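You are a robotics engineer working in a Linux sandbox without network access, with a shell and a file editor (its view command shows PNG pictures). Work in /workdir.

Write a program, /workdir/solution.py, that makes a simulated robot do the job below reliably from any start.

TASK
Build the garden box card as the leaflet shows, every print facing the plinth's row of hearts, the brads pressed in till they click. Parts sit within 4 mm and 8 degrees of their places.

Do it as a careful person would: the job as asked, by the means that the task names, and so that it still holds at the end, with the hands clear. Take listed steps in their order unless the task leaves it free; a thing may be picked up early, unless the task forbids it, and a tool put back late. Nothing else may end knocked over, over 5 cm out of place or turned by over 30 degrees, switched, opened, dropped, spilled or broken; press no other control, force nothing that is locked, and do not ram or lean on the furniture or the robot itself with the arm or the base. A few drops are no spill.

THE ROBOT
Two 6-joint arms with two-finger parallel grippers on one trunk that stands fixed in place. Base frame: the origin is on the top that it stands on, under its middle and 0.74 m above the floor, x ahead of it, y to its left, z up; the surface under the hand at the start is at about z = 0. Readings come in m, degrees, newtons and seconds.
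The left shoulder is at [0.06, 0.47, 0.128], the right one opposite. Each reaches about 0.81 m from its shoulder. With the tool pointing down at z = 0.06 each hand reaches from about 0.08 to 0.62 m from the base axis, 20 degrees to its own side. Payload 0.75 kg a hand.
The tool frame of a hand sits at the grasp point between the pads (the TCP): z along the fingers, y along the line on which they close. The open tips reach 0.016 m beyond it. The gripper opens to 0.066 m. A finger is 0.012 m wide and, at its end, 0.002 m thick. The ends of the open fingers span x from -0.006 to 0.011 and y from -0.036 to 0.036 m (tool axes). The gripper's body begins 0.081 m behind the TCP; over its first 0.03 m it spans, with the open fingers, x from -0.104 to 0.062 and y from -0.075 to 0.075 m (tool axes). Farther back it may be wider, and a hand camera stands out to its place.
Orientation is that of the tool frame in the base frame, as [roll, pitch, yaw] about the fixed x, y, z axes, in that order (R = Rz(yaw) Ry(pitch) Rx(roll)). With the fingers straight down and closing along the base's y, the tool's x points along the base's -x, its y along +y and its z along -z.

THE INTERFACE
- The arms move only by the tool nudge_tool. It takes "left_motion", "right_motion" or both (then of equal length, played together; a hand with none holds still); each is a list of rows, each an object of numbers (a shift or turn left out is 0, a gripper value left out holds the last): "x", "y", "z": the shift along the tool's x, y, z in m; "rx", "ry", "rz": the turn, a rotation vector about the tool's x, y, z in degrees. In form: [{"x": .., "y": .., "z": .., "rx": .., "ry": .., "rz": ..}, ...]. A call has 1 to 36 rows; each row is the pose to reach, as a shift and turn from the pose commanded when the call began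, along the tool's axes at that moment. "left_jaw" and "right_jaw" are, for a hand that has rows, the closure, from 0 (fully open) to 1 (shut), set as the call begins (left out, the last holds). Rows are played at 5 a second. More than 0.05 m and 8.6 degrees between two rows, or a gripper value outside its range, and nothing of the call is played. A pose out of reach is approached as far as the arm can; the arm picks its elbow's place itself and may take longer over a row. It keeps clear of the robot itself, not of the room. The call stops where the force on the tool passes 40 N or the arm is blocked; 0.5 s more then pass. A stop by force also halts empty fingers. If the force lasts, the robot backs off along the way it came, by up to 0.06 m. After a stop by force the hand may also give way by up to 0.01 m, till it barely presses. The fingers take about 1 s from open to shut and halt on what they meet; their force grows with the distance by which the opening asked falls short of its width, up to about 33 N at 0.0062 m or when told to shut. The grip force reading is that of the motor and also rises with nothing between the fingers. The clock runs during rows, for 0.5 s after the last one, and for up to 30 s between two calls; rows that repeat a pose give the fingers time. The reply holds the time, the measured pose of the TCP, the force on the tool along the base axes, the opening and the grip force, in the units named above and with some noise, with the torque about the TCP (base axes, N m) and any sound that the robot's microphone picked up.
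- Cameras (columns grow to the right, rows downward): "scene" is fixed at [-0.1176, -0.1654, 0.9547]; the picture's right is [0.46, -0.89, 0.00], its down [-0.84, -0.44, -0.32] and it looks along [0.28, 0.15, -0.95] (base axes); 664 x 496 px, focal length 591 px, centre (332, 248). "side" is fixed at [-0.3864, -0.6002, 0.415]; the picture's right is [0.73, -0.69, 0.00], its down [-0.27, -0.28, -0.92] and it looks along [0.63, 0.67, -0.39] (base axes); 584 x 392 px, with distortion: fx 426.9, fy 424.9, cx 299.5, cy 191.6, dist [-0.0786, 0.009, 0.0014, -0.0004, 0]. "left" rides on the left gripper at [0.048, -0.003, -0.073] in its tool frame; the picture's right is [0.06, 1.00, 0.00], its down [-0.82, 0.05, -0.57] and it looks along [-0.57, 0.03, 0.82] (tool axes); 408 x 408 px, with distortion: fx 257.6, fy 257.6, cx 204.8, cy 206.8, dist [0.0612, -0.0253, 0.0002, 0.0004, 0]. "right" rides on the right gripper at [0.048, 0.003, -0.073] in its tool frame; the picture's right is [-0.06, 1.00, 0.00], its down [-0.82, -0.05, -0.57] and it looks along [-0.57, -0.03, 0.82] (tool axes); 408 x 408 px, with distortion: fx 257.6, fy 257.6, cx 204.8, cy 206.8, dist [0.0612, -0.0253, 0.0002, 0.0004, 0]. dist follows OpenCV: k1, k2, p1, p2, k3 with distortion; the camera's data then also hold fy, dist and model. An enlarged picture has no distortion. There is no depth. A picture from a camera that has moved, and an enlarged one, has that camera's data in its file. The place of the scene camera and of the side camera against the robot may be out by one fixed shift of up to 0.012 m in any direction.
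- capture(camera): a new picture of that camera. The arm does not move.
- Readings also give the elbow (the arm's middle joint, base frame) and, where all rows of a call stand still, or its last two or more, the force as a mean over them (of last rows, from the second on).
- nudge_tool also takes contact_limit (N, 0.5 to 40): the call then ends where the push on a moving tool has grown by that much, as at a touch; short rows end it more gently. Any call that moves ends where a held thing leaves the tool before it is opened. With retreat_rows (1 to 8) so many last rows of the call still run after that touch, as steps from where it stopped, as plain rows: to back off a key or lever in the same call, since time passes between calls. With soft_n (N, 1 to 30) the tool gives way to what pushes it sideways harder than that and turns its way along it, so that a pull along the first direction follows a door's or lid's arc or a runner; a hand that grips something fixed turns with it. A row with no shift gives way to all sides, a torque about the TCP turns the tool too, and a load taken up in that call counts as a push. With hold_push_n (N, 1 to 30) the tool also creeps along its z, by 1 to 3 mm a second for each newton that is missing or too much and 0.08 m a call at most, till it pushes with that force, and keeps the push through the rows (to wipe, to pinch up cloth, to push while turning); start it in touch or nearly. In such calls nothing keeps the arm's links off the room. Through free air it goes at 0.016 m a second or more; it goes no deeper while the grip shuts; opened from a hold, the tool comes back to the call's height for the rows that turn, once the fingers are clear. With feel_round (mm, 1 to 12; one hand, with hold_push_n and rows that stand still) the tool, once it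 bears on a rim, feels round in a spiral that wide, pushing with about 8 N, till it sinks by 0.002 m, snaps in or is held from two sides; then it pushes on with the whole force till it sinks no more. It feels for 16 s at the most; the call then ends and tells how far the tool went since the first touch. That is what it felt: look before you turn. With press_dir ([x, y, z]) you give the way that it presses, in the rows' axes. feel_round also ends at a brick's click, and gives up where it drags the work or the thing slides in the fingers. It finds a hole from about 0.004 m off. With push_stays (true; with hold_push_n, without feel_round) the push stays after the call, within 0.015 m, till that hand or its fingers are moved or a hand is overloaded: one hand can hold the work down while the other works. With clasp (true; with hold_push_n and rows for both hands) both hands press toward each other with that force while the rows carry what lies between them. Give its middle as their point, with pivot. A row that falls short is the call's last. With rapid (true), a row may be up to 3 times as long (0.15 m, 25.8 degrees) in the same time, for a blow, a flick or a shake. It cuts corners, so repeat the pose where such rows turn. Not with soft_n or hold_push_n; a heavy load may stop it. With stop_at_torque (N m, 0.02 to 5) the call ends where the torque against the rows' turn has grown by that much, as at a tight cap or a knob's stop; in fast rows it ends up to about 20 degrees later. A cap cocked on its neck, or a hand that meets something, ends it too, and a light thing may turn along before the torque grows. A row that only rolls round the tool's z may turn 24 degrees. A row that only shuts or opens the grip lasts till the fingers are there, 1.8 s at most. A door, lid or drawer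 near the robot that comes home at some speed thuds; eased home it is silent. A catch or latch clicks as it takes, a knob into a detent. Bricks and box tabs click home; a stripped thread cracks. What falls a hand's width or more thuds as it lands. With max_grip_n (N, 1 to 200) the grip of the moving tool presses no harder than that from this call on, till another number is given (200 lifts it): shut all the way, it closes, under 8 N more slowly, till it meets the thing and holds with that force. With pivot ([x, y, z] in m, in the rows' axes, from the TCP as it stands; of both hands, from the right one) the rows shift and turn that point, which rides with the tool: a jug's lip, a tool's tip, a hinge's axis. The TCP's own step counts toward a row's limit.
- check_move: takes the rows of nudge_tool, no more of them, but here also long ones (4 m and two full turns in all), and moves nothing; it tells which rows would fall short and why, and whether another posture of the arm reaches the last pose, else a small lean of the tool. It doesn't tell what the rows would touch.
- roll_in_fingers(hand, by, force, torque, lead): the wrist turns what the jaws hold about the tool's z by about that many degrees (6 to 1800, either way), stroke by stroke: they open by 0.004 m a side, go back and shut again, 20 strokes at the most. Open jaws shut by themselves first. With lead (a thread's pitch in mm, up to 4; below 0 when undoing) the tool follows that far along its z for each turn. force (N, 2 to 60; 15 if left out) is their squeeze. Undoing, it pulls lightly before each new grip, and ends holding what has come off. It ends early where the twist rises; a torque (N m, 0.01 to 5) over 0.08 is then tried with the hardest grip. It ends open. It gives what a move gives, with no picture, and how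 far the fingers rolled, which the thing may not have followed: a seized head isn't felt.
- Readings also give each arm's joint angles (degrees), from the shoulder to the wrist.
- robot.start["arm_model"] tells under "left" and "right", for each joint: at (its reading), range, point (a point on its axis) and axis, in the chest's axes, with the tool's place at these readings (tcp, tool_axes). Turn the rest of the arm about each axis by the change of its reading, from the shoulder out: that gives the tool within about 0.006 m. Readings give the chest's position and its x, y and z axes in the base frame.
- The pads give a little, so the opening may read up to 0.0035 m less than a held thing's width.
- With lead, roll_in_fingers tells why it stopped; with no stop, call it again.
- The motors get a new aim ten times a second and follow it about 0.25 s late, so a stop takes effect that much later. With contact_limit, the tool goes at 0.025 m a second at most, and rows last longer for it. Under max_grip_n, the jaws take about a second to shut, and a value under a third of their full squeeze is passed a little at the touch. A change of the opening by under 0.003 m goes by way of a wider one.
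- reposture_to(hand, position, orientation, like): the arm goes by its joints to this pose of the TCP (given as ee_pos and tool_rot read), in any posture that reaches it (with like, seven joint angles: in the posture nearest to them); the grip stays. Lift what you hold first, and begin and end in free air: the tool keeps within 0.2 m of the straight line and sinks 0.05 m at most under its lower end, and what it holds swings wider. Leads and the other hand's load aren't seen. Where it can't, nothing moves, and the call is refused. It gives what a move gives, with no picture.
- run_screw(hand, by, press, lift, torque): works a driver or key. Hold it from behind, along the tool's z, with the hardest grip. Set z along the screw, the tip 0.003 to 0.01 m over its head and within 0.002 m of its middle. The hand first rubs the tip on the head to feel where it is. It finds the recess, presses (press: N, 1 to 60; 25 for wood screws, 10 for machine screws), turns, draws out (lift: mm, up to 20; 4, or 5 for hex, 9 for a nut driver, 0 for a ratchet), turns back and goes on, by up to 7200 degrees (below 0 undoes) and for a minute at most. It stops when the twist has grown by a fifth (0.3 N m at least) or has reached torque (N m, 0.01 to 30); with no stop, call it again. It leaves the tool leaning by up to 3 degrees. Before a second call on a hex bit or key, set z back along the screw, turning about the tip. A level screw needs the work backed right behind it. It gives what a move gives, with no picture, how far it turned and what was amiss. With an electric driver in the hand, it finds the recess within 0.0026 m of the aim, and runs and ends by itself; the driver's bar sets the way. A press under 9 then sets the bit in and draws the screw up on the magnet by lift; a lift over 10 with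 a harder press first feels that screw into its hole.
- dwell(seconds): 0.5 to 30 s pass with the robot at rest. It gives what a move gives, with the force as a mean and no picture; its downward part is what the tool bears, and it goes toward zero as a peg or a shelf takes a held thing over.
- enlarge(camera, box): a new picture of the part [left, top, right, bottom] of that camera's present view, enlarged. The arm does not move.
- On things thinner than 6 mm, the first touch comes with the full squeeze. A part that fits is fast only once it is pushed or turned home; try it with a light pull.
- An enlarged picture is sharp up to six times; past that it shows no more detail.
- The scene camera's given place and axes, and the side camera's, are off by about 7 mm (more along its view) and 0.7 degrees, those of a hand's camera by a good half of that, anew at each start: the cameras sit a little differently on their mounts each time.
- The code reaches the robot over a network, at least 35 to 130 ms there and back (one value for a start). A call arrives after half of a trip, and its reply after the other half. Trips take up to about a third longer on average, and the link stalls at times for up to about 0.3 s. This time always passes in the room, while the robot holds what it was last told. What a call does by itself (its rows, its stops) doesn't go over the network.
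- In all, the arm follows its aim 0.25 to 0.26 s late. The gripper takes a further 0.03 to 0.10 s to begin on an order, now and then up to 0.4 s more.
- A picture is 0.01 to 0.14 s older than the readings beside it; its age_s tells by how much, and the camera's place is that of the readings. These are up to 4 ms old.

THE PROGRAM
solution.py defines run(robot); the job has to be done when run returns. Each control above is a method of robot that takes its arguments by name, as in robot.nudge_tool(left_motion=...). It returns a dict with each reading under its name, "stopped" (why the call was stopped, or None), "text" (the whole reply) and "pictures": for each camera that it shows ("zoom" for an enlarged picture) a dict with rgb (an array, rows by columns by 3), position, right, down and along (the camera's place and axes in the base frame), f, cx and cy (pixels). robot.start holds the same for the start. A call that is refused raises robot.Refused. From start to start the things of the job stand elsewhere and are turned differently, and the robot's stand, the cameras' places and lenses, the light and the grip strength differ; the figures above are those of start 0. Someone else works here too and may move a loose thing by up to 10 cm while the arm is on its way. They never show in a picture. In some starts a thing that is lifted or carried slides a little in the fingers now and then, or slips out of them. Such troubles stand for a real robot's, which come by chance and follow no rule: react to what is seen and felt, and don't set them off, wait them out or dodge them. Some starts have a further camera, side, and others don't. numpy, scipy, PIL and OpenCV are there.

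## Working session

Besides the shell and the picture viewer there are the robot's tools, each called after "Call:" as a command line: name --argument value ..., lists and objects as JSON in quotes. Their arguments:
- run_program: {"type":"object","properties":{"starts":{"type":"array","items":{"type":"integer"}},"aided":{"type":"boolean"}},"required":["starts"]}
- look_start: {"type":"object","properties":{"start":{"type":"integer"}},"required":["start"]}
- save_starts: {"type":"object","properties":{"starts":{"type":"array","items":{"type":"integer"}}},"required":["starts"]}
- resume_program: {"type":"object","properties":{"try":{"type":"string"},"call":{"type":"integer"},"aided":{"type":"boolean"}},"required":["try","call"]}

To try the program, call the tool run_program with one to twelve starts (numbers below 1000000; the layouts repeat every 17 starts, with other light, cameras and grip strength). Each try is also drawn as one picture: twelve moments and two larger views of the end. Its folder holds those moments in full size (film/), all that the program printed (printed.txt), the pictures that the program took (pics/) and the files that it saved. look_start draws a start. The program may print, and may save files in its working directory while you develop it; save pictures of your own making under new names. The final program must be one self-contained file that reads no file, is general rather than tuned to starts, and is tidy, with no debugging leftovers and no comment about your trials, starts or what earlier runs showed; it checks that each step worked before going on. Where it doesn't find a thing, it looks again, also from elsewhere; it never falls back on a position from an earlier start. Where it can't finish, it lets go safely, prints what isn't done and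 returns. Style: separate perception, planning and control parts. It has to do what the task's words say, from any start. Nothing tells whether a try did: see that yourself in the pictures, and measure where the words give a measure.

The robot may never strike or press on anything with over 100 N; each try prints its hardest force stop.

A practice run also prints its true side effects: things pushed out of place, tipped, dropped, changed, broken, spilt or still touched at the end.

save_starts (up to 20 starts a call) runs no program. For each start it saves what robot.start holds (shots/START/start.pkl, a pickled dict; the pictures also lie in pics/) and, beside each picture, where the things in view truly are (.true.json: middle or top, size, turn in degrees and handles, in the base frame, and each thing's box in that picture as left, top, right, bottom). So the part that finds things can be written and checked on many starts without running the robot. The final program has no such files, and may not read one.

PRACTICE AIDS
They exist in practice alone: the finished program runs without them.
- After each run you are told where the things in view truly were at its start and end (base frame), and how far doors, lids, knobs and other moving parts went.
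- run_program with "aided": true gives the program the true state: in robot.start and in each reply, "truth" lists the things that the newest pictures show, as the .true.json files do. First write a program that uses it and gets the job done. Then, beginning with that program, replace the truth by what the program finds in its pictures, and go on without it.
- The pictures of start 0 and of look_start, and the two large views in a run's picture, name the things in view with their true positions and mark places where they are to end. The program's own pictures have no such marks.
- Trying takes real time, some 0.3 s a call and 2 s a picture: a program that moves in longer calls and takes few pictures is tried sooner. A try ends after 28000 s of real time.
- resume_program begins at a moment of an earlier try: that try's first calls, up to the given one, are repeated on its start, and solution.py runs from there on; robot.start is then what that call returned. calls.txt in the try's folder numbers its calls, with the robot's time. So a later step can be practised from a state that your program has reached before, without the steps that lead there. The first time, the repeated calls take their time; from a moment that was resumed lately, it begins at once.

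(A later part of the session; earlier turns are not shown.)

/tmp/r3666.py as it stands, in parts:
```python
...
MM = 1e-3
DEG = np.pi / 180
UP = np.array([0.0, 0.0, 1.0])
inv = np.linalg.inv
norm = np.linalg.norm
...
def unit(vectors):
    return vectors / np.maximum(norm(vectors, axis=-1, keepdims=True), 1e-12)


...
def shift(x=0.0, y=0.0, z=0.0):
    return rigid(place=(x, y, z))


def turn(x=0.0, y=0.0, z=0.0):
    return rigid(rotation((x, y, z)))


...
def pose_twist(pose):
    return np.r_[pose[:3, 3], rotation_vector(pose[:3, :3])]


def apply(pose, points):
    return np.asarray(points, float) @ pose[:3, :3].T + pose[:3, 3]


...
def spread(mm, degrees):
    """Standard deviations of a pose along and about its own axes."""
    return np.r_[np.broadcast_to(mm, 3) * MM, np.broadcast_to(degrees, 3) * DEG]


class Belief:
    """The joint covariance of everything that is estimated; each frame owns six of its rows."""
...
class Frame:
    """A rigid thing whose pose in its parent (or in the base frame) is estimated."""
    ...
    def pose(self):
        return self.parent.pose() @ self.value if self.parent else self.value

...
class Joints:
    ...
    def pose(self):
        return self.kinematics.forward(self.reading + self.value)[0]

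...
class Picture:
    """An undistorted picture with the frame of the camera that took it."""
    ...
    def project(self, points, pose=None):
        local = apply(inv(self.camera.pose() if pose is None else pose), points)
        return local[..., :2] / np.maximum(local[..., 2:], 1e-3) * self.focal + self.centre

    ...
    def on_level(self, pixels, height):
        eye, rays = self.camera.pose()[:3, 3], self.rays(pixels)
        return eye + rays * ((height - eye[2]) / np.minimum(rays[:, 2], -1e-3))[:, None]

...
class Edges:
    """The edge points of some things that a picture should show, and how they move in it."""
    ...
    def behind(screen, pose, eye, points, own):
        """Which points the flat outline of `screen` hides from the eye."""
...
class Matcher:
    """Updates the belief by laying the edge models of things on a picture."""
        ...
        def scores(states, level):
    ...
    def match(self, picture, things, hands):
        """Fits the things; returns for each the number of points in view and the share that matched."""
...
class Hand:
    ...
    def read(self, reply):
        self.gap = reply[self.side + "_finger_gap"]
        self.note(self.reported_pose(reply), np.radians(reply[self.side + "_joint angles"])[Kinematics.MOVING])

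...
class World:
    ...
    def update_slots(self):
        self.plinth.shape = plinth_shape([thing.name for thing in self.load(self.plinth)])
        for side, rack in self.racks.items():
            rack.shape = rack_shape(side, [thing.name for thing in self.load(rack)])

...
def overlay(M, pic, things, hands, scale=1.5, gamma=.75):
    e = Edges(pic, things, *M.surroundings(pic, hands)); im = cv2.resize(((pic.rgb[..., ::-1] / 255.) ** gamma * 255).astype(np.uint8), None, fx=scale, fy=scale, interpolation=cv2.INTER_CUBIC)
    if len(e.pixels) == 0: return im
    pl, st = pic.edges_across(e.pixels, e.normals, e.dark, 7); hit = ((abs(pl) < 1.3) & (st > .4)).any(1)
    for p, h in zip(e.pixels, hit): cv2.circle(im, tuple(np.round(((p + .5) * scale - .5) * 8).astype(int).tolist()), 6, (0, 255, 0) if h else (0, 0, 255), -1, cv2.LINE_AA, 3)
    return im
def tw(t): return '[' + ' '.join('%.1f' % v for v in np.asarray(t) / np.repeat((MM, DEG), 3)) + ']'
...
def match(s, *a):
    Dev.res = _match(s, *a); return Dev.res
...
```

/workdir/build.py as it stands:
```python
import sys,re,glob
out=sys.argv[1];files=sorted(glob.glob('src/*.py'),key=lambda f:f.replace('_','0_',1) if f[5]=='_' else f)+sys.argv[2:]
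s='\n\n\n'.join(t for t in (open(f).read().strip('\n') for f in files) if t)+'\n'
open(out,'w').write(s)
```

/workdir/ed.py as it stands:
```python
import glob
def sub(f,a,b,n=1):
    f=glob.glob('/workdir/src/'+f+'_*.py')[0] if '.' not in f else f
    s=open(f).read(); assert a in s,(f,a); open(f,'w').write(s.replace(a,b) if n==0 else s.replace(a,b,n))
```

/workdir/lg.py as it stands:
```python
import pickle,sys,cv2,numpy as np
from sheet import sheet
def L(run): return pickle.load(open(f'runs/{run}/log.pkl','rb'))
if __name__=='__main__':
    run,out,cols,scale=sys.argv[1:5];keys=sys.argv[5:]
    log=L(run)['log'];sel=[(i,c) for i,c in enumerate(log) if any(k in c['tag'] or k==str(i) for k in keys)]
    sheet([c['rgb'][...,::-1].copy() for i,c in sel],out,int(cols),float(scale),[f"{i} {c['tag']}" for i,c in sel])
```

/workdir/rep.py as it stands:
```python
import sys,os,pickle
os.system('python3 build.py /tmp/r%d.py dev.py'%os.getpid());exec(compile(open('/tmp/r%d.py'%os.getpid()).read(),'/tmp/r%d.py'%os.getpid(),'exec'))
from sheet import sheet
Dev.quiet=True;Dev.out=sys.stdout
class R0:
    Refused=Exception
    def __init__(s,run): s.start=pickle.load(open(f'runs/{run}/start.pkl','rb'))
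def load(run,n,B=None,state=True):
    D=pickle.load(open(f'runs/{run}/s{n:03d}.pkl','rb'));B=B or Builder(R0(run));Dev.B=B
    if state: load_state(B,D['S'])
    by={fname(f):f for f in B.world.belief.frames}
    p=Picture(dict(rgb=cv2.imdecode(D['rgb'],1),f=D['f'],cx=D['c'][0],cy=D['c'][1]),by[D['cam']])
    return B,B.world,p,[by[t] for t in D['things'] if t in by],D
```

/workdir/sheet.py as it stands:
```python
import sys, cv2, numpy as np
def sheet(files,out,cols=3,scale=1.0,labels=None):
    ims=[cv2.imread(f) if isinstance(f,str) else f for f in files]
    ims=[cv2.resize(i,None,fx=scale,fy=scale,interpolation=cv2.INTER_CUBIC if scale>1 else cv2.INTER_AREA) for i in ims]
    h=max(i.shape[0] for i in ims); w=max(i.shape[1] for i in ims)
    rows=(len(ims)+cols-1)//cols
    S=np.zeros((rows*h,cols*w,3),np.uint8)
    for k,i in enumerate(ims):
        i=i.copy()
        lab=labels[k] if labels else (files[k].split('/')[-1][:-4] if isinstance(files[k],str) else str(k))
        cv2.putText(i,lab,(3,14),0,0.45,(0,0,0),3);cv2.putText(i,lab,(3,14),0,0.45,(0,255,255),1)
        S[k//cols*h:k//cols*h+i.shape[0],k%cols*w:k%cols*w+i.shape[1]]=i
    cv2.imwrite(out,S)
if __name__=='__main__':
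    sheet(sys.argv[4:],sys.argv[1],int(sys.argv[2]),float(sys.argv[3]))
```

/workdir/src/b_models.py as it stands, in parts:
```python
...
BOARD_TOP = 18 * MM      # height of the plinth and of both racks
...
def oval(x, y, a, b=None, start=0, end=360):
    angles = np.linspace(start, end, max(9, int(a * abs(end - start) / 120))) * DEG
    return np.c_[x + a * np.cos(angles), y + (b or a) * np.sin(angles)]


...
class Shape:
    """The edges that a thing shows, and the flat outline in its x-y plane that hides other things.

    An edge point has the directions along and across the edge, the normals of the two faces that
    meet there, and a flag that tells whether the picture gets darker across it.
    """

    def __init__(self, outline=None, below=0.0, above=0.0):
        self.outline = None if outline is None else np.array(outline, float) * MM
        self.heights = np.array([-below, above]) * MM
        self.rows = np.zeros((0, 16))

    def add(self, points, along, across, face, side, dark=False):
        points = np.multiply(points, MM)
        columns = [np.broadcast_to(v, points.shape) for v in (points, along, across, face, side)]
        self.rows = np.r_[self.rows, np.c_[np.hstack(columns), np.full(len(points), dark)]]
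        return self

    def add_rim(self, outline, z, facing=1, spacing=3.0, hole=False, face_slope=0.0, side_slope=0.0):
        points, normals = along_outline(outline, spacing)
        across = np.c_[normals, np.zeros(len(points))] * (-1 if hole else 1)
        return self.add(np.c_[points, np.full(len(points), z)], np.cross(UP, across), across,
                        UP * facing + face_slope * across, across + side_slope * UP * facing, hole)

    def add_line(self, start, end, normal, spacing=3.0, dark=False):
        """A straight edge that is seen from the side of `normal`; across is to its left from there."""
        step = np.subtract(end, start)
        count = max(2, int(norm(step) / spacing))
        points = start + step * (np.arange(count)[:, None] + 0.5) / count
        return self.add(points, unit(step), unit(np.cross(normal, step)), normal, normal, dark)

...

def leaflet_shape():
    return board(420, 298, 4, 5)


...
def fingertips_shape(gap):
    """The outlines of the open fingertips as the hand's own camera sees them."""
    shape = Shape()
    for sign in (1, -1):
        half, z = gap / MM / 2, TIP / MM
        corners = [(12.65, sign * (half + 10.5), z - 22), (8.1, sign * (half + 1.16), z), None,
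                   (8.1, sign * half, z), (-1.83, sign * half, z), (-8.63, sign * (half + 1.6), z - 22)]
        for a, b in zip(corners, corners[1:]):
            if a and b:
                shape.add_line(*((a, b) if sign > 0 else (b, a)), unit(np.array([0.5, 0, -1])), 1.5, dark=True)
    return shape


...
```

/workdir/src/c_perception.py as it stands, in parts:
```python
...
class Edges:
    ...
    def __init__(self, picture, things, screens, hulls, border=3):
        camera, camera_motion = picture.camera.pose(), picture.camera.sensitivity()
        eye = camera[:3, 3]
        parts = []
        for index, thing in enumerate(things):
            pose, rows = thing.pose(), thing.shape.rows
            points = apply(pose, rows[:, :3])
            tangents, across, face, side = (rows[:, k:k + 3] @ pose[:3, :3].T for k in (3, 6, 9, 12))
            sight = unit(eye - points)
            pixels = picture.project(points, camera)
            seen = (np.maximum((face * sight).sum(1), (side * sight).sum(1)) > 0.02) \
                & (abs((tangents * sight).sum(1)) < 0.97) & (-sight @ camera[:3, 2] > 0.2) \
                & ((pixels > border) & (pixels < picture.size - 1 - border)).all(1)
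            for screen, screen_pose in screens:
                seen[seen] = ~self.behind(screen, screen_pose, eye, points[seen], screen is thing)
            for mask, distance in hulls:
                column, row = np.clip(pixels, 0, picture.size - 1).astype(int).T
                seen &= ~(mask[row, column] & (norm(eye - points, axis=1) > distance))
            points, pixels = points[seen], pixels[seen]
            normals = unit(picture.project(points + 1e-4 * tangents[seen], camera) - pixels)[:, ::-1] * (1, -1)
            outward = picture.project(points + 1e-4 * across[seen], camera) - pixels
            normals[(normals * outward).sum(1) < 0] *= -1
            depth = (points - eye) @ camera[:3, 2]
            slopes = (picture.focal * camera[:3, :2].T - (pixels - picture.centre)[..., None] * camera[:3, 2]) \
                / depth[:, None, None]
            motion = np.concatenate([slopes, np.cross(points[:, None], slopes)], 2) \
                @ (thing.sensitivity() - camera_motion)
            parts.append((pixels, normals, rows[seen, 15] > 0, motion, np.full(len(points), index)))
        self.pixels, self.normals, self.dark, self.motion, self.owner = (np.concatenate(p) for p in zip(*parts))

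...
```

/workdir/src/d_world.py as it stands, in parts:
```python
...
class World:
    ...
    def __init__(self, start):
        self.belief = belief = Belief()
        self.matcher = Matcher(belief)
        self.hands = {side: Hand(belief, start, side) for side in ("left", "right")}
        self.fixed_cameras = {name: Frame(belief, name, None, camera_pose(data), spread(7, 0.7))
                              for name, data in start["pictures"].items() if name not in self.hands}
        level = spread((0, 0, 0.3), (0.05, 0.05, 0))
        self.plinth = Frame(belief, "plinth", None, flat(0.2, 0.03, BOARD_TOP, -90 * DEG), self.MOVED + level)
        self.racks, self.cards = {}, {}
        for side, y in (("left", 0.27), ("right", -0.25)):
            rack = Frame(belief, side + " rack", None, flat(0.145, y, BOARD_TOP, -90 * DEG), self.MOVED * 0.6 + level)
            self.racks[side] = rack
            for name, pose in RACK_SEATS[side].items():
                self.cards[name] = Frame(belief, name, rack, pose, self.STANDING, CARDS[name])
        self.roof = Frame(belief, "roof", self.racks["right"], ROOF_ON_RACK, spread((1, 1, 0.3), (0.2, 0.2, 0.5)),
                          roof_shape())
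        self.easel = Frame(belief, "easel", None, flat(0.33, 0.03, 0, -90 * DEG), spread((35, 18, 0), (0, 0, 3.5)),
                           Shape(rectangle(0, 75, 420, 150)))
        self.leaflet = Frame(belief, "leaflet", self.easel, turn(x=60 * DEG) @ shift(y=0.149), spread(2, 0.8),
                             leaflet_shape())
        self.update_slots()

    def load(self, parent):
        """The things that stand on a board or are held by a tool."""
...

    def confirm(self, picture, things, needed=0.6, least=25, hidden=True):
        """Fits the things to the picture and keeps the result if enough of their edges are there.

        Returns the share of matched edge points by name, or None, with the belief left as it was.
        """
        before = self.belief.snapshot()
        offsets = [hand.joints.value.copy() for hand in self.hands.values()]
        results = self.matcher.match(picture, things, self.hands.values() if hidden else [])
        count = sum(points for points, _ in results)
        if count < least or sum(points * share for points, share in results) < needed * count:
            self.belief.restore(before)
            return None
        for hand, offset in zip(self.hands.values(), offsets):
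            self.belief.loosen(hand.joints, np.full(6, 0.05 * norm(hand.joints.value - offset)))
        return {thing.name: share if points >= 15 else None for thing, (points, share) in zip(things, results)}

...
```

```bash
cd /workdir; python3 - <<'EOF'
from lg import *
ims=[]
for run in('011_start9','011_start3'):
    for c in L(run)['log']:
        if c['tag']=='brad':
            im=c['rgb'].astype(float);m=((im[...,0]>1.45*im[...,1])&(im[...,2]>1.1*im[...,1])&(im[...,0]>90)).astype(np.uint8)
            n,_,st,ce=cv2.connectedComponentsWithStats(m)
            if n<2: continue
            x,y=np.clip(ce[1+st[1:,4].argmax()]-90,0,228).astype(int);ims.append(c['rgb'][y:y+180,x:x+180,::-1][::-1,::-1].copy())
sheet(ims,'v/a.png',4,1.7)
EOF
```

```text
(no output)
```

View /workdir/v/a.png

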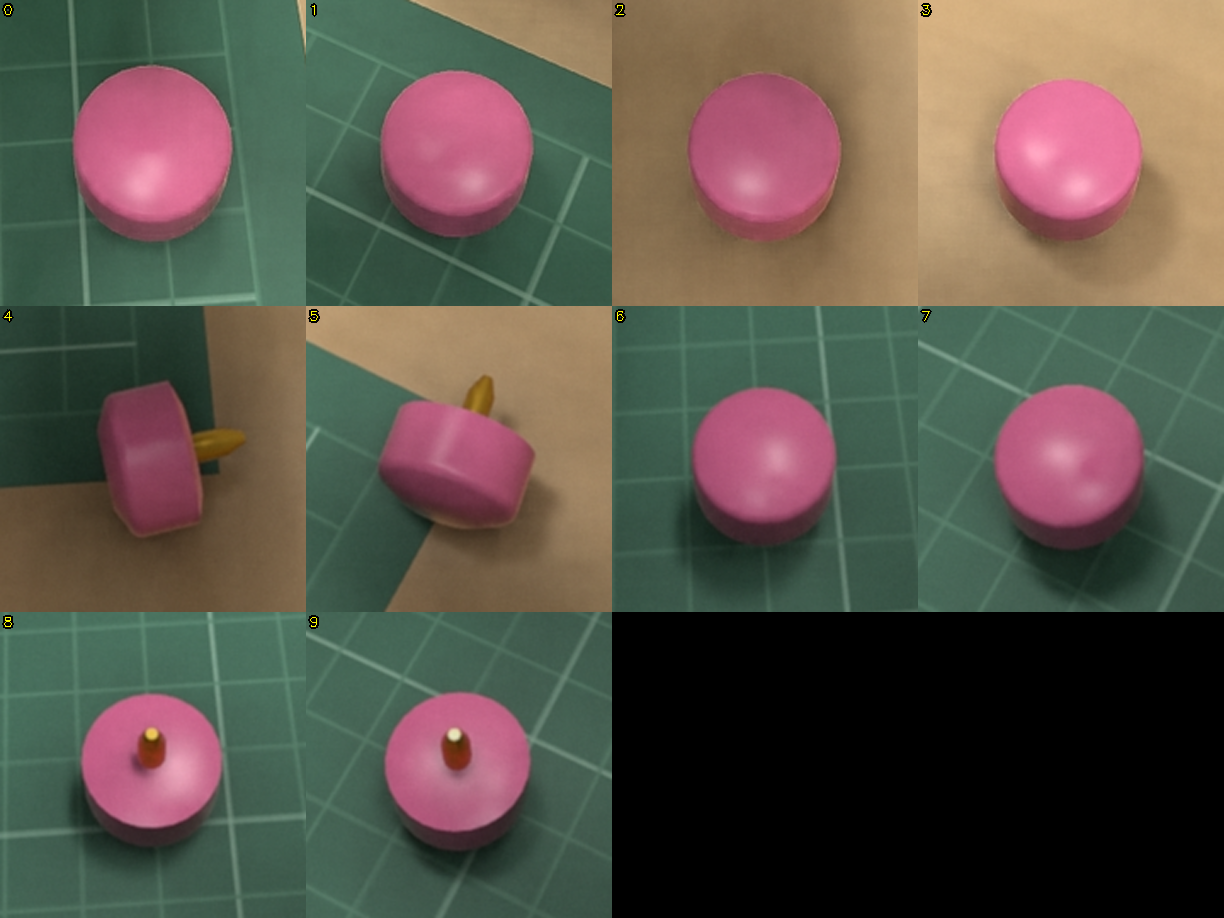

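```bash
cd /workdir; python3 - <<'EOF'
from ed import sub
sub('b','''    meet there, and a flag that tells whether the picture gets darker across it.
    """
''','''    meet there, and a kind: the picture gets darker across a DARK edge, and a SMOOTH one shows only
    where it is the thing's contour.
    """

    PLAIN, DARK, SMOOTH = range(3)
''')
sub('b','def add(self, points, along, across, face, side, dark=False):','def add(self, points, along, across, face, side, kind=PLAIN):')
sub('b','np.full(len(points), dark)]]','np.full(len(points), kind)]]')
sub('b','across + side_slope * UP * facing, hole)','across + side_slope * UP * facing, self.DARK * hole)')
sub('b','normal, spacing=3.0, dark=False):','normal, spacing=3.0, kind=PLAIN):')
sub('b','normal, normal, dark)','normal, normal, kind)')
sub('b','1.5, dark=True)','1.5, Shape.DARK)')
sub('b','''def leaflet_shape():''','''# Radius and height of a brad's rings, from the pin's tip to the top of the head.
BRAD_RINGS = np.array([(0, -8), (0.8, -8), (1.7, -4.5), (1.7, 0), (9, 0), (9, 7.5), (5.8, 10), (0, 10)])
PIN = 8 * MM


def brad_shape(count=36):
    """A brad; its origin is the middle of the head's underside, and the pin points along -z."""
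    shape = Shape(oval(0, 0, 9), 8, 10)
    angles = np.arange(count) * 2 * np.pi / count
    outward, before, after = (np.c_[np.cos(angles + a), np.sin(angles + a), 0 * angles]
                              for a in np.array([0, -1, 1]) * np.pi / count)
    bands = np.diff(BRAD_RINGS, axis=0)
    for k, ((radius, z), (widening, rise)) in enumerate(zip(BRAD_RINGS, bands)):
        if radius > 2:
            below = bands[k - 1, 1] * outward - bands[k - 1, 0] * UP
            shape.add(radius * outward + z * UP, np.cross(UP, outward), outward, unit(below),
                      unit(rise * outward - widening * UP), Shape.SMOOTH)
        for part in np.linspace(0, 1, int(rise / 0.8) + 1, endpoint=False)[1:]:
            shape.add((radius + part * widening) * outward + (z + part * rise) * UP, unit(widening * outward + rise * UP),
                      outward, unit(rise * before - widening * UP), unit(rise * after - widening * UP), Shape.SMOOTH)
    return shape


def brad_at_rest(x, y, level, tilt, azimuth):
    """A brad on a level top, its head tipped by `tilt` toward `azimuth` and centred over x, y."""
    axes = turn(z=azimuth) @ turn(y=tilt)
    depth = (BRAD_RINGS[:, 0] * abs(np.sin(tilt)) - BRAD_RINGS[:, 1] * np.cos(tilt)).max() * MM
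    return shift(*(np.array([x, y]) - 4.5 * MM * axes[:2, 2]), level + depth) @ axes


# A brad rests balanced on its pin, leaning on pin and rim, on the side of its head, or pin up.
UPRIGHT, LEANING, LYING, UPTURNED = np.radians([0, 44, 90, 180])


def leaflet_shape():''')
sub('c','''            seen = (np.maximum((face * sight).sum(1), (side * sight).sum(1)) > 0.02) \\
                & (abs''','''            facing = np.c_[(face * sight).sum(1), (side * sight).sum(1)]
            seen = np.where(rows[:, 15] == Shape.SMOOTH, facing.prod(1) < 0, facing.max(1) > 0.02) \\
                & (abs''')
sub('c','rows[seen, 15] > 0,','rows[seen, 15] == Shape.DARK,')
sub('d','''        self.update_slots()

    def load''','''        self.brads = [Frame(belief, "brad %d" % number, None, np.eye(4), spread(0, 0)) for number in (1, 2, 3)]
        self.spots = []          # where loose brads seem to lie
        self.update_slots()

    def load''')
sub('d','''    def confirm(self''','''    def level_at(self, place):
        """The height of the table or of the board at a place."""
        for board in (self.plinth, *self.racks.values()):
            if (abs(apply(inv(board.pose()), place)[:2]) < board.shape.outline.max(0)).all():
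                return board.pose()[2, 3]
        return 0.0

    def confirm(self''')
EOF
cat > src/d2_brads.py <<'EOF'
def pink_blobs(picture):
    """The patches of a picture that have the colour of a brad's head, as masks with their middles."""
    red, green, blue = np.moveaxis(picture.log, 2, 0)
    pink = cv2.morphologyEx(((red + blue - 2 * green > 0.42) & (blue - green > 0.03) & (red - blue > 0.03)).astype(np.uint8),
                            cv2.MORPH_OPEN, np.ones((3, 3), np.uint8))
    count, labels, stats, middles = cv2.connectedComponentsWithStats(pink)
    return [(labels == k, middles[k]) for k in range(1, count) if stats[k, cv2.CC_STAT_AREA] > 25]


def brad_spots(world, picture):
    """The places in a picture where something of a brad's colour and size lies loose."""
    eye, spots = picture.camera.pose()[:3, 3], []
    screens = [(thing, thing.pose()) for thing in (world.leaflet, *world.cards.values(), *world.brads) if thing.shape]
    for mask, middle in pink_blobs(picture):
        place = picture.on_level(middle, BOARD_TOP + 9 * MM)[0]
        place = picture.on_level(middle, world.level_at(place) + 11 * MM)[0]
        size = 2 * np.sqrt(mask.sum() / np.pi) * norm(place - eye) / picture.focal
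        printed = any(Edges.behind(thing, pose, eye, place[None], False)[0] for thing, pose in screens)
        if 11 * MM < size < 25 * MM and -0.1 < place[0] < 0.5 and abs(place[1]) < 0.52 and not printed:
            spots.append((abs(size - 18 * MM), place))
    return [place for _, place in sorted(spots, key=lambda spot: spot[0])]


class BradSighting:
    """A brad in one close picture, with how well each way of resting explains its colours."""

    ATTITUDES = [(UPRIGHT, 0), (UPTURNED, 0)] + [(tilt, azimuth * DEG) for tilt in (LEANING, LYING)
                                                 for azimuth in range(0, 360, 10)]
    CIRCLE = oval(0, 0, 30) / 30
    PIN_POINTS, HEAD_POINTS = (np.vstack([np.c_[radius * circle, np.full(len(circle), z)] for radius, z in rings]) * MM
                               for circle, rings in ((CIRCLE, BRAD_RINGS[1:4]), (CIRCLE, BRAD_RINGS[4:7])))

    def __init__(self, picture, mask, middle, level):
        self.picture, self.pink, self.middle, self.level = picture, mask, middle, level
        self.brass = picture.log[..., 0] - picture.log[..., 2]
        self.poses = [self.placed(*attitude) for attitude in self.ATTITUDES]
        self.scores = np.array([self.score(pose) for pose in self.poses])

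    def placed(self, tilt, azimuth):
        height = apply(brad_at_rest(0, 0, self.level, tilt, azimuth), 4.5 * MM * UP)[2]
        return brad_at_rest(*self.picture.on_level(self.middle, height)[0, :2], self.level, tilt, azimuth)

    def drawn(self, pose, points):
        hull = cv2.convexHull(np.round(self.picture.project(apply(pose, points)) * 8).astype(np.int32))
        return cv2.fillConvexPoly(np.zeros(self.pink.shape, np.uint8), hull, 1, shift=3) > 0

    def score(self, pose):
        head, pin = self.drawn(pose, self.HEAD_POINTS), self.drawn(pose, self.PIN_POINTS)
        if apply(inv(pose), self.picture.camera.pose()[:3, 3])[2] > 0:
            pin &= ~head
        head &= ~pin
        overlap = (head & self.pink).sum() / max((head | self.pink).sum(), 1)
        if pin.sum() < 0.01 * head.sum():
            return overlap
        around = (cv2.dilate(pin.astype(np.uint8), np.ones((11, 11), np.uint8)) > 0) & ~pin
        yellower = np.median(self.brass[pin]) - np.median(self.brass[around])
        return overlap + pin.sum() / head.sum() * np.clip(yellower / 0.2 - 1, -1, 1)


def sight_brad(world, picture, spot):
    """The sighting of the pink thing nearest to a spot, if it has the shape of a brad."""
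    blobs = [(norm(picture.on_level(middle, spot[2])[0] - spot), mask, middle) for mask, middle in pink_blobs(picture)
             if mask.sum() > 600]
    if blobs:
        distance, mask, middle = min(blobs, key=lambda blob: blob[0])
        sighting = BradSighting(picture, mask, middle, world.level_at(picture.on_level(middle, spot[2])[0]))
        if distance < 0.03 and sighting.scores.max() > 0.8:
            return sighting
    return None
EOF
cat > t21.py <<'EOF'
exec(open('rep.py').read())
from lg import L
ims=[]
for run in('011_start9','011_start3'):
    for c in L(run)['log']:
        if c['tag']=='brad':
            B=Belief();M=Matcher(B);cam=Frame(B,'cam',None,c['T'],spread(.5,.2));p=Picture(c,cam);bl=pink_blobs(p)
            if not bl: print('none');continue
            mask,mid=max(bl,key=lambda b:b[0].sum());t=time.time();S=BradSighting(p,mask,mid,0);o=np.argsort(-S.scores)
            best={}
            for k in o: best.setdefault(round(S.ATTITUDES[k][0]/DEG),(round(S.ATTITUDES[k][1]/DEG),round(float(S.scores[k]),3)))
            f=Frame(B,'b',None,S.poses[o[0]],spread(1.5,(3,3,0)),brad_shape());v=f.value.copy();r=M.match(p,[f],[])
            print(best,round(time.time()-t,2),r,tw(pose_twist(inv(v)@f.value)))
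            im=overlay(M,p,[f],[],2);cs,_=cv2.findContours(cv2.resize(mask.astype(np.uint8),None,fx=2,fy=2),cv2.RETR_LIST,cv2.CHAIN_APPROX_NONE)
            x,y=np.clip(mid*2-150,0,816-300).astype(int);ims.append(im[y:y+300,x:x+300].copy())
sheet(ims,'v/a.png',5,1)
EOF
python3 t21.py
```

```text
{44: (260, 0.929), 0: (0, 0.907), 180: (0, 0.851), 90: (270, 0.783)} 0.27 [(58, 0.7758620689655172)] [-0.4 0.0 1.4 2.1 -0.8 -0.0]
{44: (200, 0.937), 0: (0, 0.908), 180: (0, 0.835), 90: (200, 0.794)} 0.27 [(58, 0.7758620689655172)] [-0.6 -0.1 2.1 -0.5 -2.1 -0.0]
{44: (320, 0.886), 0: (0, 0.856), 180: (0, 0.802), 90: (260, 0.768)} 0.28 [(58, 0.5689655172413793)] [0.8 0.2 -0.4 -3.9 2.5 0.0]
{44: (270, 0.86), 0: (0, 0.818), 90: (200, 0.816), 180: (0, 0.756)} 0.27 [(58, 0.5517241379310345)] [0.6 0.1 -0.1 -1.4 2.7 0.0]
{90: (190, 1.01), 44: (20, 0.639), 0: (0, 0.575), 180: (0, 0.496)} 0.31 [(73, 0.8904109589041096)] [-2.3 1.0 0.2 -0.8 -1.3 0.0]
{90: (190, 0.884), 44: (0, 0.744), 0: (0, 0.643), 180: (0, 0.56)} 0.34 [(74, 0.9054054054054054)] [-0.8 0.3 1.0 0.8 2.3 0.0]
{44: (270, 0.922), 0: (0, 0.889), 90: (270, 0.834), 180: (0, 0.818)} 0.27 [(58, 0.7758620689655172)] [-0.8 0.0 3.0 0.5 -0.1 -0.0]
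{44: (220, 0.911), 0: (0, 0.889), 90: (210, 0.829), 180: (0, 0.808)} 0.27 [(58, 0.8103448275862069)] [-0.6 -0.0 2.5 -2.6 1.2 -0.0]
{180: (0, 0.896), 44: (200, 0.787), 90: (270, 0.785), 0: (0, 0.752)} 0.27 [(54, 1.0)] [-0.0 -0.6 0.5 -0.1 0.3 0.0]
{180: (0, 0.914), 44: (150, 0.806), 90: (210, 0.777), 0: (0, 0.765)} 0.27 [(54, 0.9814814814814815)] [0.3 -0.3 0.5 -0.1 0.3 0.0]
```

```bash
cd /workdir && ls && wc -l src/* dev.py && cat src/a_geometry.py src/b_models.py
```

```text
arm1.py
body.py
body_probe1.py
build.py
dev.py
ed.py
fit0.py
kin.py
lg.py
lib0.py
mk1.sh
mock.py
off.py
pics
plot.py
rep.py
runs
sheet.py
shots
solution.py
src
start0
t1.py
t10.py
t11.py
t12.py
t13.py
t14.py
t15.py
t16.py
t17.py
t18.py
t19.py
t2.py
t20.py
t21.py
t3.py
t4.py
t5.py
t6.py
t7.py
t8.py
t9.py
truth.py
u.py
v
  102 src/a_geometry.py
  281 src/b_models.py
  309 src/c_perception.py
   69 src/d2_brads.py
  157 src/d_world.py
   59 src/e_kin.py
   94 src/f2_grips.py
    0 src/f3_brads.py
  222 src/f_plan.py
  163 src/g_control.py
  270 src/h_job.py
  104 dev.py
 1830 total
"""Builds the garden box card with two arms.

One hand carries a part while the other one watches it with its camera. Every picture is matched
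against edge models of the things, which keeps one joint estimate of their poses and of the arms'
errors. The file has five parts: geometry, models, perception, planning and control, and the job.
Lengths are in metres and angles in radians, unless a name or a comment says otherwise.
"""
import itertools

import cv2
import numpy as np
from scipy.ndimage import gaussian_filter1d
from scipy.sparse.csgraph import dijkstra
from scipy.spatial.transform import Rotation

# ======================================================================================
# Geometry
# ======================================================================================

MM = 1e-3
DEG = np.pi / 180
UP = np.array([0.0, 0.0, 1.0])
inv = np.linalg.inv
norm = np.linalg.norm


class Trouble(Exception):
    """A step cannot be done."""


class Unreachable(Trouble):
    """No allowed posture of the arm gives a pose."""


def unit(vectors):
    return vectors / np.maximum(norm(vectors, axis=-1, keepdims=True), 1e-12)


def rotation(vector):
    return cv2.Rodrigues(np.asarray(vector, float))[0]


def rotation_vector(matrix):
    return Rotation.from_matrix(matrix).as_rotvec()


def rigid(turn=np.eye(3), place=(0, 0, 0)):
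    pose = np.eye(4)
    pose[:3, :3], pose[:3, 3] = turn, place
    return pose


def shift(x=0.0, y=0.0, z=0.0):
    return rigid(place=(x, y, z))


def turn(x=0.0, y=0.0, z=0.0):
    return rigid(rotation((x, y, z)))


def flat(x, y, z, yaw):
    return rigid(rotation((0, 0, yaw)), (x, y, z))


def twist_pose(twist):
    return rigid(rotation(twist[3:]), twist[:3])


def pose_twist(pose):
    return np.r_[pose[:3, 3], rotation_vector(pose[:3, :3])]


def apply(pose, points):
    return np.asarray(points, float) @ pose[:3, :3].T + pose[:3, 3]


def raised(pose, height):
    return shift(z=height) @ pose


def at_height(pose, height):
    return raised(pose, height - pose[2, 3])


def heading(pose):
    return np.arctan2(pose[1, 0], pose[0, 0])


def wrap(angle):
    return (angle + np.pi) % (2 * np.pi) - np.pi


def angle_about(axis, a, b):
    return np.arctan2(axis @ np.cross(a, b), a @ b - (a @ axis) * (b @ axis))


def between(a, b, part):
    """The pose that lies the given part of the way from a to b."""
    swing = rotation(rotation_vector(a[:3, :3].T @ b[:3, :3]) * part)
    return rigid(a[:3, :3] @ swing, a[:3, 3] + (b[:3, 3] - a[:3, 3]) * part)


# ======================================================================================
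# Models of the things (sizes in millimetres)
# ======================================================================================

BOARD_TOP = 18 * MM      # height of the plinth and of both racks
TAB_DEPTH = 14 * MM
MAX_GAP = 66 * MM        # of the fingers
TIP = 17.4 * MM          # how far the shut fingertips reach beyond the grasp point


def rectangle(x, y, width, height):
    return np.array([(-1, -1), (1, -1), (1, 1), (-1, 1)]) * (width / 2, height / 2) + (x, y)


def oval(x, y, a, b=None, start=0, end=360):
    angles = np.linspace(start, end, max(9, int(a * abs(end - start) / 120))) * DEG
    return np.c_[x + a * np.cos(angles), y + (b or a) * np.sin(angles)]


def mirrored(right_half):
    half = np.array(right_half, float)
    return np.r_[half, half[::-1] * (-1, 1)]


def along_outline(outline, spacing):
    """Evenly spread points on a closed counter-clockwise outline, with their outward normals."""
    corners = np.r_[outline, outline[:1]]
    sides = np.diff(corners, axis=0)
    lengths = norm(sides, axis=1)
    ends = np.r_[0, np.cumsum(lengths)]
    count = max(4, int(round(ends[-1] / spacing)))
    spots = (np.arange(count) + 0.5) * ends[-1] / count
    side = np.searchsorted(ends, spots) - 1
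    tangents = unit(sides[side])
    return corners[side] + tangents * (spots - ends[side])[:, None], tangents[:, ::-1] * (1, -1)


class Shape:
    """The edges that a thing shows, and the flat outline in its x-y plane that hides other things.

    An edge point has the directions along and across the edge, the normals of the two faces that
    meet there, and a kind: the picture gets darker across a DARK edge, and a SMOOTH one shows only
    where it is the thing's contour.
    """

    PLAIN, DARK, SMOOTH = range(3)

    def __init__(self, outline=None, below=0.0, above=0.0):
        self.outline = None if outline is None else np.array(outline, float) * MM
        self.heights = np.array([-below, above]) * MM
        self.rows = np.zeros((0, 16))

    def add(self, points, along, across, face, side, kind=PLAIN):
        points = np.multiply(points, MM)
        columns = [np.broadcast_to(v, points.shape) for v in (points, along, across, face, side)]
        self.rows = np.r_[self.rows, np.c_[np.hstack(columns), np.full(len(points), kind)]]
        return self

    def add_rim(self, outline, z, facing=1, spacing=3.0, hole=False, face_slope=0.0, side_slope=0.0):
        points, normals = along_outline(outline, spacing)
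        across = np.c_[normals, np.zeros(len(points))] * (-1 if hole else 1)
        return self.add(np.c_[points, np.full(len(points), z)], np.cross(UP, across), across,
                        UP * facing + face_slope * across, across + side_slope * UP * facing, self.DARK * hole)

    def add_line(self, start, end, normal, spacing=3.0, kind=PLAIN):
        """A straight edge that is seen from the side of `normal`; across is to its left from there."""
        step = np.subtract(end, start)
        count = max(2, int(norm(step) / spacing))
        points = start + step * (np.arange(count)[:, None] + 0.5) / count
        return self.add(points, unit(step), unit(np.cross(normal, step)), normal, normal, kind)

    def top(self, x):
        points = along_outline(self.outline, 0.5 * MM)[0]
        return points[abs(points[:, 0] - x) < 1 * MM, 1].max()

    def bounds(self):
        return np.r_[self.outline.min(0), self.heights[0]], np.r_[self.outline.max(0), self.heights[1]]

    def corners(self):
        return np.array(list(itertools.product(*np.transpose(self.bounds()))))


class Card(Shape):
    """A card, 2 mm thick. Its origin is the middle of the line above its tab; z leaves the print."""

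    def __init__(self, tab, body, plain_tab=True):
        half = tab / 2
        foot = [(-half, 0), (-half, -11), (2 - half, -14), (half - 2, -14), (half, -11), (half, 0)]
        outline = np.r_[foot, body]
        super().__init__(outline, 1, 1)
        self.tab = tab
        spacing = 2.0 if tab < 20 else 3.5
        for facing in (1, -1):
            self.add_rim(outline, facing, facing, spacing)
        if plain_tab:
            self.add_line((-half, 0, 1), (half, 0, 1), UP, spacing)


def stalk(stem, head):
    """A cut-out: flared foot, stem and head. The head's right half is given from the stem up."""
    return Card(12, mirrored(np.r_[[(10, 0), (stem, 5.3)], head]))


def round_head(stem, height, radius):
    return stalk(stem, oval(0, height, radius, start=-np.degrees(np.arccos(stem / radius)), end=88))


def wall_card():
    card = Card(92, mirrored([(58, 0), (58, 40), (28, 108), (14, 108), (14, 112.5), (11, 116)]))
    for row, column, facing in itertools.product(range(0, 16, 3), range(-3, 4), (1, -1)):
        x, y = column * 12, 8 + row * 6
        if (row + column) % 2 == 0 and abs(x) < 54 - max(0, y - 40) * 0.44:
            card.add_rim(oval(x, y, 1.7, start=-22.5, end=337.5), facing, facing, 2.7, side_slope=99)
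    return card


CARDS = {
    "sky": Card(100, mirrored([(66, 0), (66, 104)]), plain_tab=False),
    "tree": round_head(5, 66, 21),
    "cloud": stalk(3.5, np.r_[[(3.5, 66.3)], oval(10, 74.5, 8, start=-90, end=80), oval(0, 78, 11, start=28, end=88)]),
    "sun": round_head(3.5, 80, 17),
    "hill": Card(88, np.r_[[(66, 0)], oval(31, 0, 46, 50, 40.5, 139.5), oval(-30, 0, 44, 40, 54, 145), [(-66, 0)]]),
    "pink flower": round_head(3.5, 42.5, 13.5),
    "orange flower": round_head(3.5, 48.5, 13.5),
    "butterfly": stalk(3.5, np.r_[oval(5.5, 50.5, 5.5, start=-110, end=30), oval(7.5, 59.5, 7.5, start=-50, end=165)]),
    "red flower": round_head(3.5, 38.5, 13.5),
    "meadow": Card(76, mirrored(np.r_[[(66, 0)], oval(44, -16, 42, start=58.5, end=119),
                                      oval(0, -7, 36, start=49.5, end=88)])),
    "banner": Card(64, mirrored([(52, 0), (56, 9), (52, 18)]), plain_tab=False),
    "right wall": wall_card(),
    "left wall": wall_card(),
}


def seat(x, y, yaw=0, height=0):
    """The pose of an upright card on a board."""
    return flat(x * MM, y * MM, height * MM, yaw * DEG) @ turn(x=90 * DEG)


# The leaflet's steps in their order. The hearts are on the plinth's -y side.
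PLINTH_SEATS = {
    "sky": seat(0, 55),
    "tree": seat(-44, 33), "cloud": seat(0, 33), "sun": seat(44, 33),
    "hill": seat(0, 11),
    "pink flower": seat(-51, -11), "orange flower": seat(-17, -11),
    "butterfly": seat(17, -11), "red flower": seat(51, -11),
    "meadow": seat(0, -33),
    "banner": seat(0, -55),
    "left wall": seat(-74, 0, -90), "right wall": seat(74, 0, 90),
}
RACK_SEATS = {
    "left": {"banner": seat(0, -105, 0, 2), "meadow": seat(0, -63, 0, 2), "hill": seat(0, -21, 0, 2),
             "sky": seat(0, 21, 0, 2), "left wall": seat(0, 63, 0, 2), "right wall": seat(0, 105, 0, 2)},
    "right": {"red flower": seat(-78, 50, 0, 2), "butterfly": seat(-26, 50, 0, 2),
              "pink flower": seat(26, 50, 0, 2), "orange flower": seat(78, 50, 0, 2),
              "sun": seat(-70, 104, 0, 2), "tree": seat(0, 104, 0, 2), "cloud": seat(70, 104, 0, 2)},
}
ROOF_ON_RACK = shift(0, -36 * MM, 13 * MM)
ROOF_ON_WALLS = shift(z=111 * MM)
BRAD_HOLES = (-45 * MM, 0.0, 45 * MM)


def slot_outline(name, pose, margin):
    """The outline of a card's slot on its board, the given margin wider than the tab all round."""
    box = rectangle(0, 0, CARDS[name].tab + 2 * margin, 2 + 2 * margin)
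    return box @ rotation((0, 0, heading(pose)))[:2, :2].T + pose[:2, 3] / MM


def board(width, depth, thickness=18, spacing=5):
    outline = rectangle(0, 0, width, depth)
    return Shape(outline, thickness).add_rim(outline, 0, spacing=spacing)


def plinth_shape(taken=()):
    shape = board(164, 136)
    for name, pose in PLINTH_SEATS.items():
        if name not in taken:
            shape.add_rim(slot_outline(name, pose, 1.3), 0, hole=True, side_slope=0.7)
            shape.add_rim(slot_outline(name, pose, 0.3), -1.5, hole=True, face_slope=1.5, spacing=4)
    return shape


def rack_shape(side, taken):
    shape = board(160, 256) if side == "left" else board(216, 264)
    for name, pose in RACK_SEATS[side].items():
        if name not in taken:
            shape.add_rim(slot_outline(name, pose, 0.5), 0, hole=True)
    if side == "right":
        for x in (-60, 0, 60):
            shape.add_rim(rectangle(x, -105, 5, 5), 0, hole=True, spacing=2.5)
    return shape


def roof_shape():
    shape = board(168, 52, 3, 4)
    for x in (-74, 74):
        shape.add_rim(rectangle(x, 0, 4, 29.4), 0, hole=True, spacing=2.5)
    for x in BRAD_HOLES:
        shape.add_rim(rectangle(x / MM, 0, 4.4, 4.4), 0, hole=True, spacing=2.2)
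    return shape


# Radius and height of a brad's rings, from the pin's tip to the top of the head.
BRAD_RINGS = np.array([(0, -8), (0.8, -8), (1.7, -4.5), (1.7, 0), (9, 0), (9, 7.5), (5.8, 10), (0, 10)])
PIN = 8 * MM


def brad_shape(count=36):
    """A brad; its origin is the middle of the head's underside, and the pin points along -z."""
    shape = Shape(oval(0, 0, 9), 8, 10)
    angles = np.arange(count) * 2 * np.pi / count
    outward, before, after = (np.c_[np.cos(angles + a), np.sin(angles + a), 0 * angles]
                              for a in np.array([0, -1, 1]) * np.pi / count)
    bands = np.diff(BRAD_RINGS, axis=0)
    for k, ((radius, z), (widening, rise)) in enumerate(zip(BRAD_RINGS, bands)):
        if radius > 2:
            below = bands[k - 1, 1] * outward - bands[k - 1, 0] * UP
            shape.add(radius * outward + z * UP, np.cross(UP, outward), outward, unit(below),
                      unit(rise * outward - widening * UP), Shape.SMOOTH)
        for part in np.linspace(0, 1, int(rise / 0.8) + 1, endpoint=False)[1:]:
            shape.add((radius + part * widening) * outward + (z + part * rise) * UP, unit(widening * outward + rise * UP),
                      outward, unit(rise * before - widening * UP), unit(rise * after - widening * UP), Shape.SMOOTH)
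    return shape


def brad_at_rest(x, y, level, tilt, azimuth):
    """A brad on a level top, its head tipped by `tilt` toward `azimuth` and centred over x, y."""
    axes = turn(z=azimuth) @ turn(y=tilt)
    depth = (BRAD_RINGS[:, 0] * abs(np.sin(tilt)) - BRAD_RINGS[:, 1] * np.cos(tilt)).max() * MM
    return shift(*(np.array([x, y]) - 4.5 * MM * axes[:2, 2]), level + depth) @ axes


# A brad rests balanced on its pin, leaning on pin and rim, on the side of its head, or pin up.
UPRIGHT, LEANING, LYING, UPTURNED = np.radians([0, 44, 90, 180])


def leaflet_shape():
    return board(420, 298, 4, 5)


def finger_section(gap, back):
    """A finger `back` mm behind its tip: its two limits in the tool's x, and its inner and outer y."""
    half, widening = gap / MM / 2, np.minimum(back, 62)
    flare = 0.0022 * widening ** 2
    return (8.1 + 0.18 * widening + flare, -1.8 - 0.28 * widening - flare,
            half + 0.073 * back, half + np.minimum(1.2 + 0.425 * back + 0.002 * back ** 2, 27))


def finger_corners(gap, sign, back):
    near, far, inner, outer = finger_section(gap, back)
    return np.array([(x, sign * y, TIP / MM - back)
                     for x, y in ((near, outer), (near, inner), (far, inner), (far, outer))])


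def fingertips_shape(gap):
    """The outlines of the open fingertips as the hand's own camera sees them."""
    shape = Shape()
    for sign in (1, -1):
        half, z = gap / MM / 2, TIP / MM
        corners = [(12.65, sign * (half + 10.5), z - 22), (8.1, sign * (half + 1.16), z), None,
                   (8.1, sign * half, z), (-1.83, sign * half, z), (-8.63, sign * (half + 1.6), z - 22)]
        for a, b in zip(corners, corners[1:]):
            if a and b:
                shape.add_line(*((a, b) if sign > 0 else (b, a)), unit(np.array([0.5, 0, -1])), 1.5, Shape.DARK)
    return shape


def block(xs, ys, zs):
    return np.array(list(itertools.product(xs, ys, zs)), float)


def hand_hulls(gap):
    """Convex pieces of a hand in its tool frame: two fingers, rail, camera, bracket and wrist."""
    fingers = [np.vstack([finger_corners(gap, sign, back) for back in (0, 50, 62, 86)]) for sign in (1, -1)]
    bracket = np.array([(x, y, z) for x, z in ((-30, -108), (-30, -130), (-75, -133), (-110, -112), (-100, -84))
                        for y in (-24, 24)], float)
    pieces = fingers + [block((-30, 24), (-77, 77), (-67, -92)), block((22, 64), (-10, 10), (-68, -90)), bracket,
                        block((-36, 24), (-32, 32), (-92, -200))]
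    return [piece * MM for piece in pieces]
```

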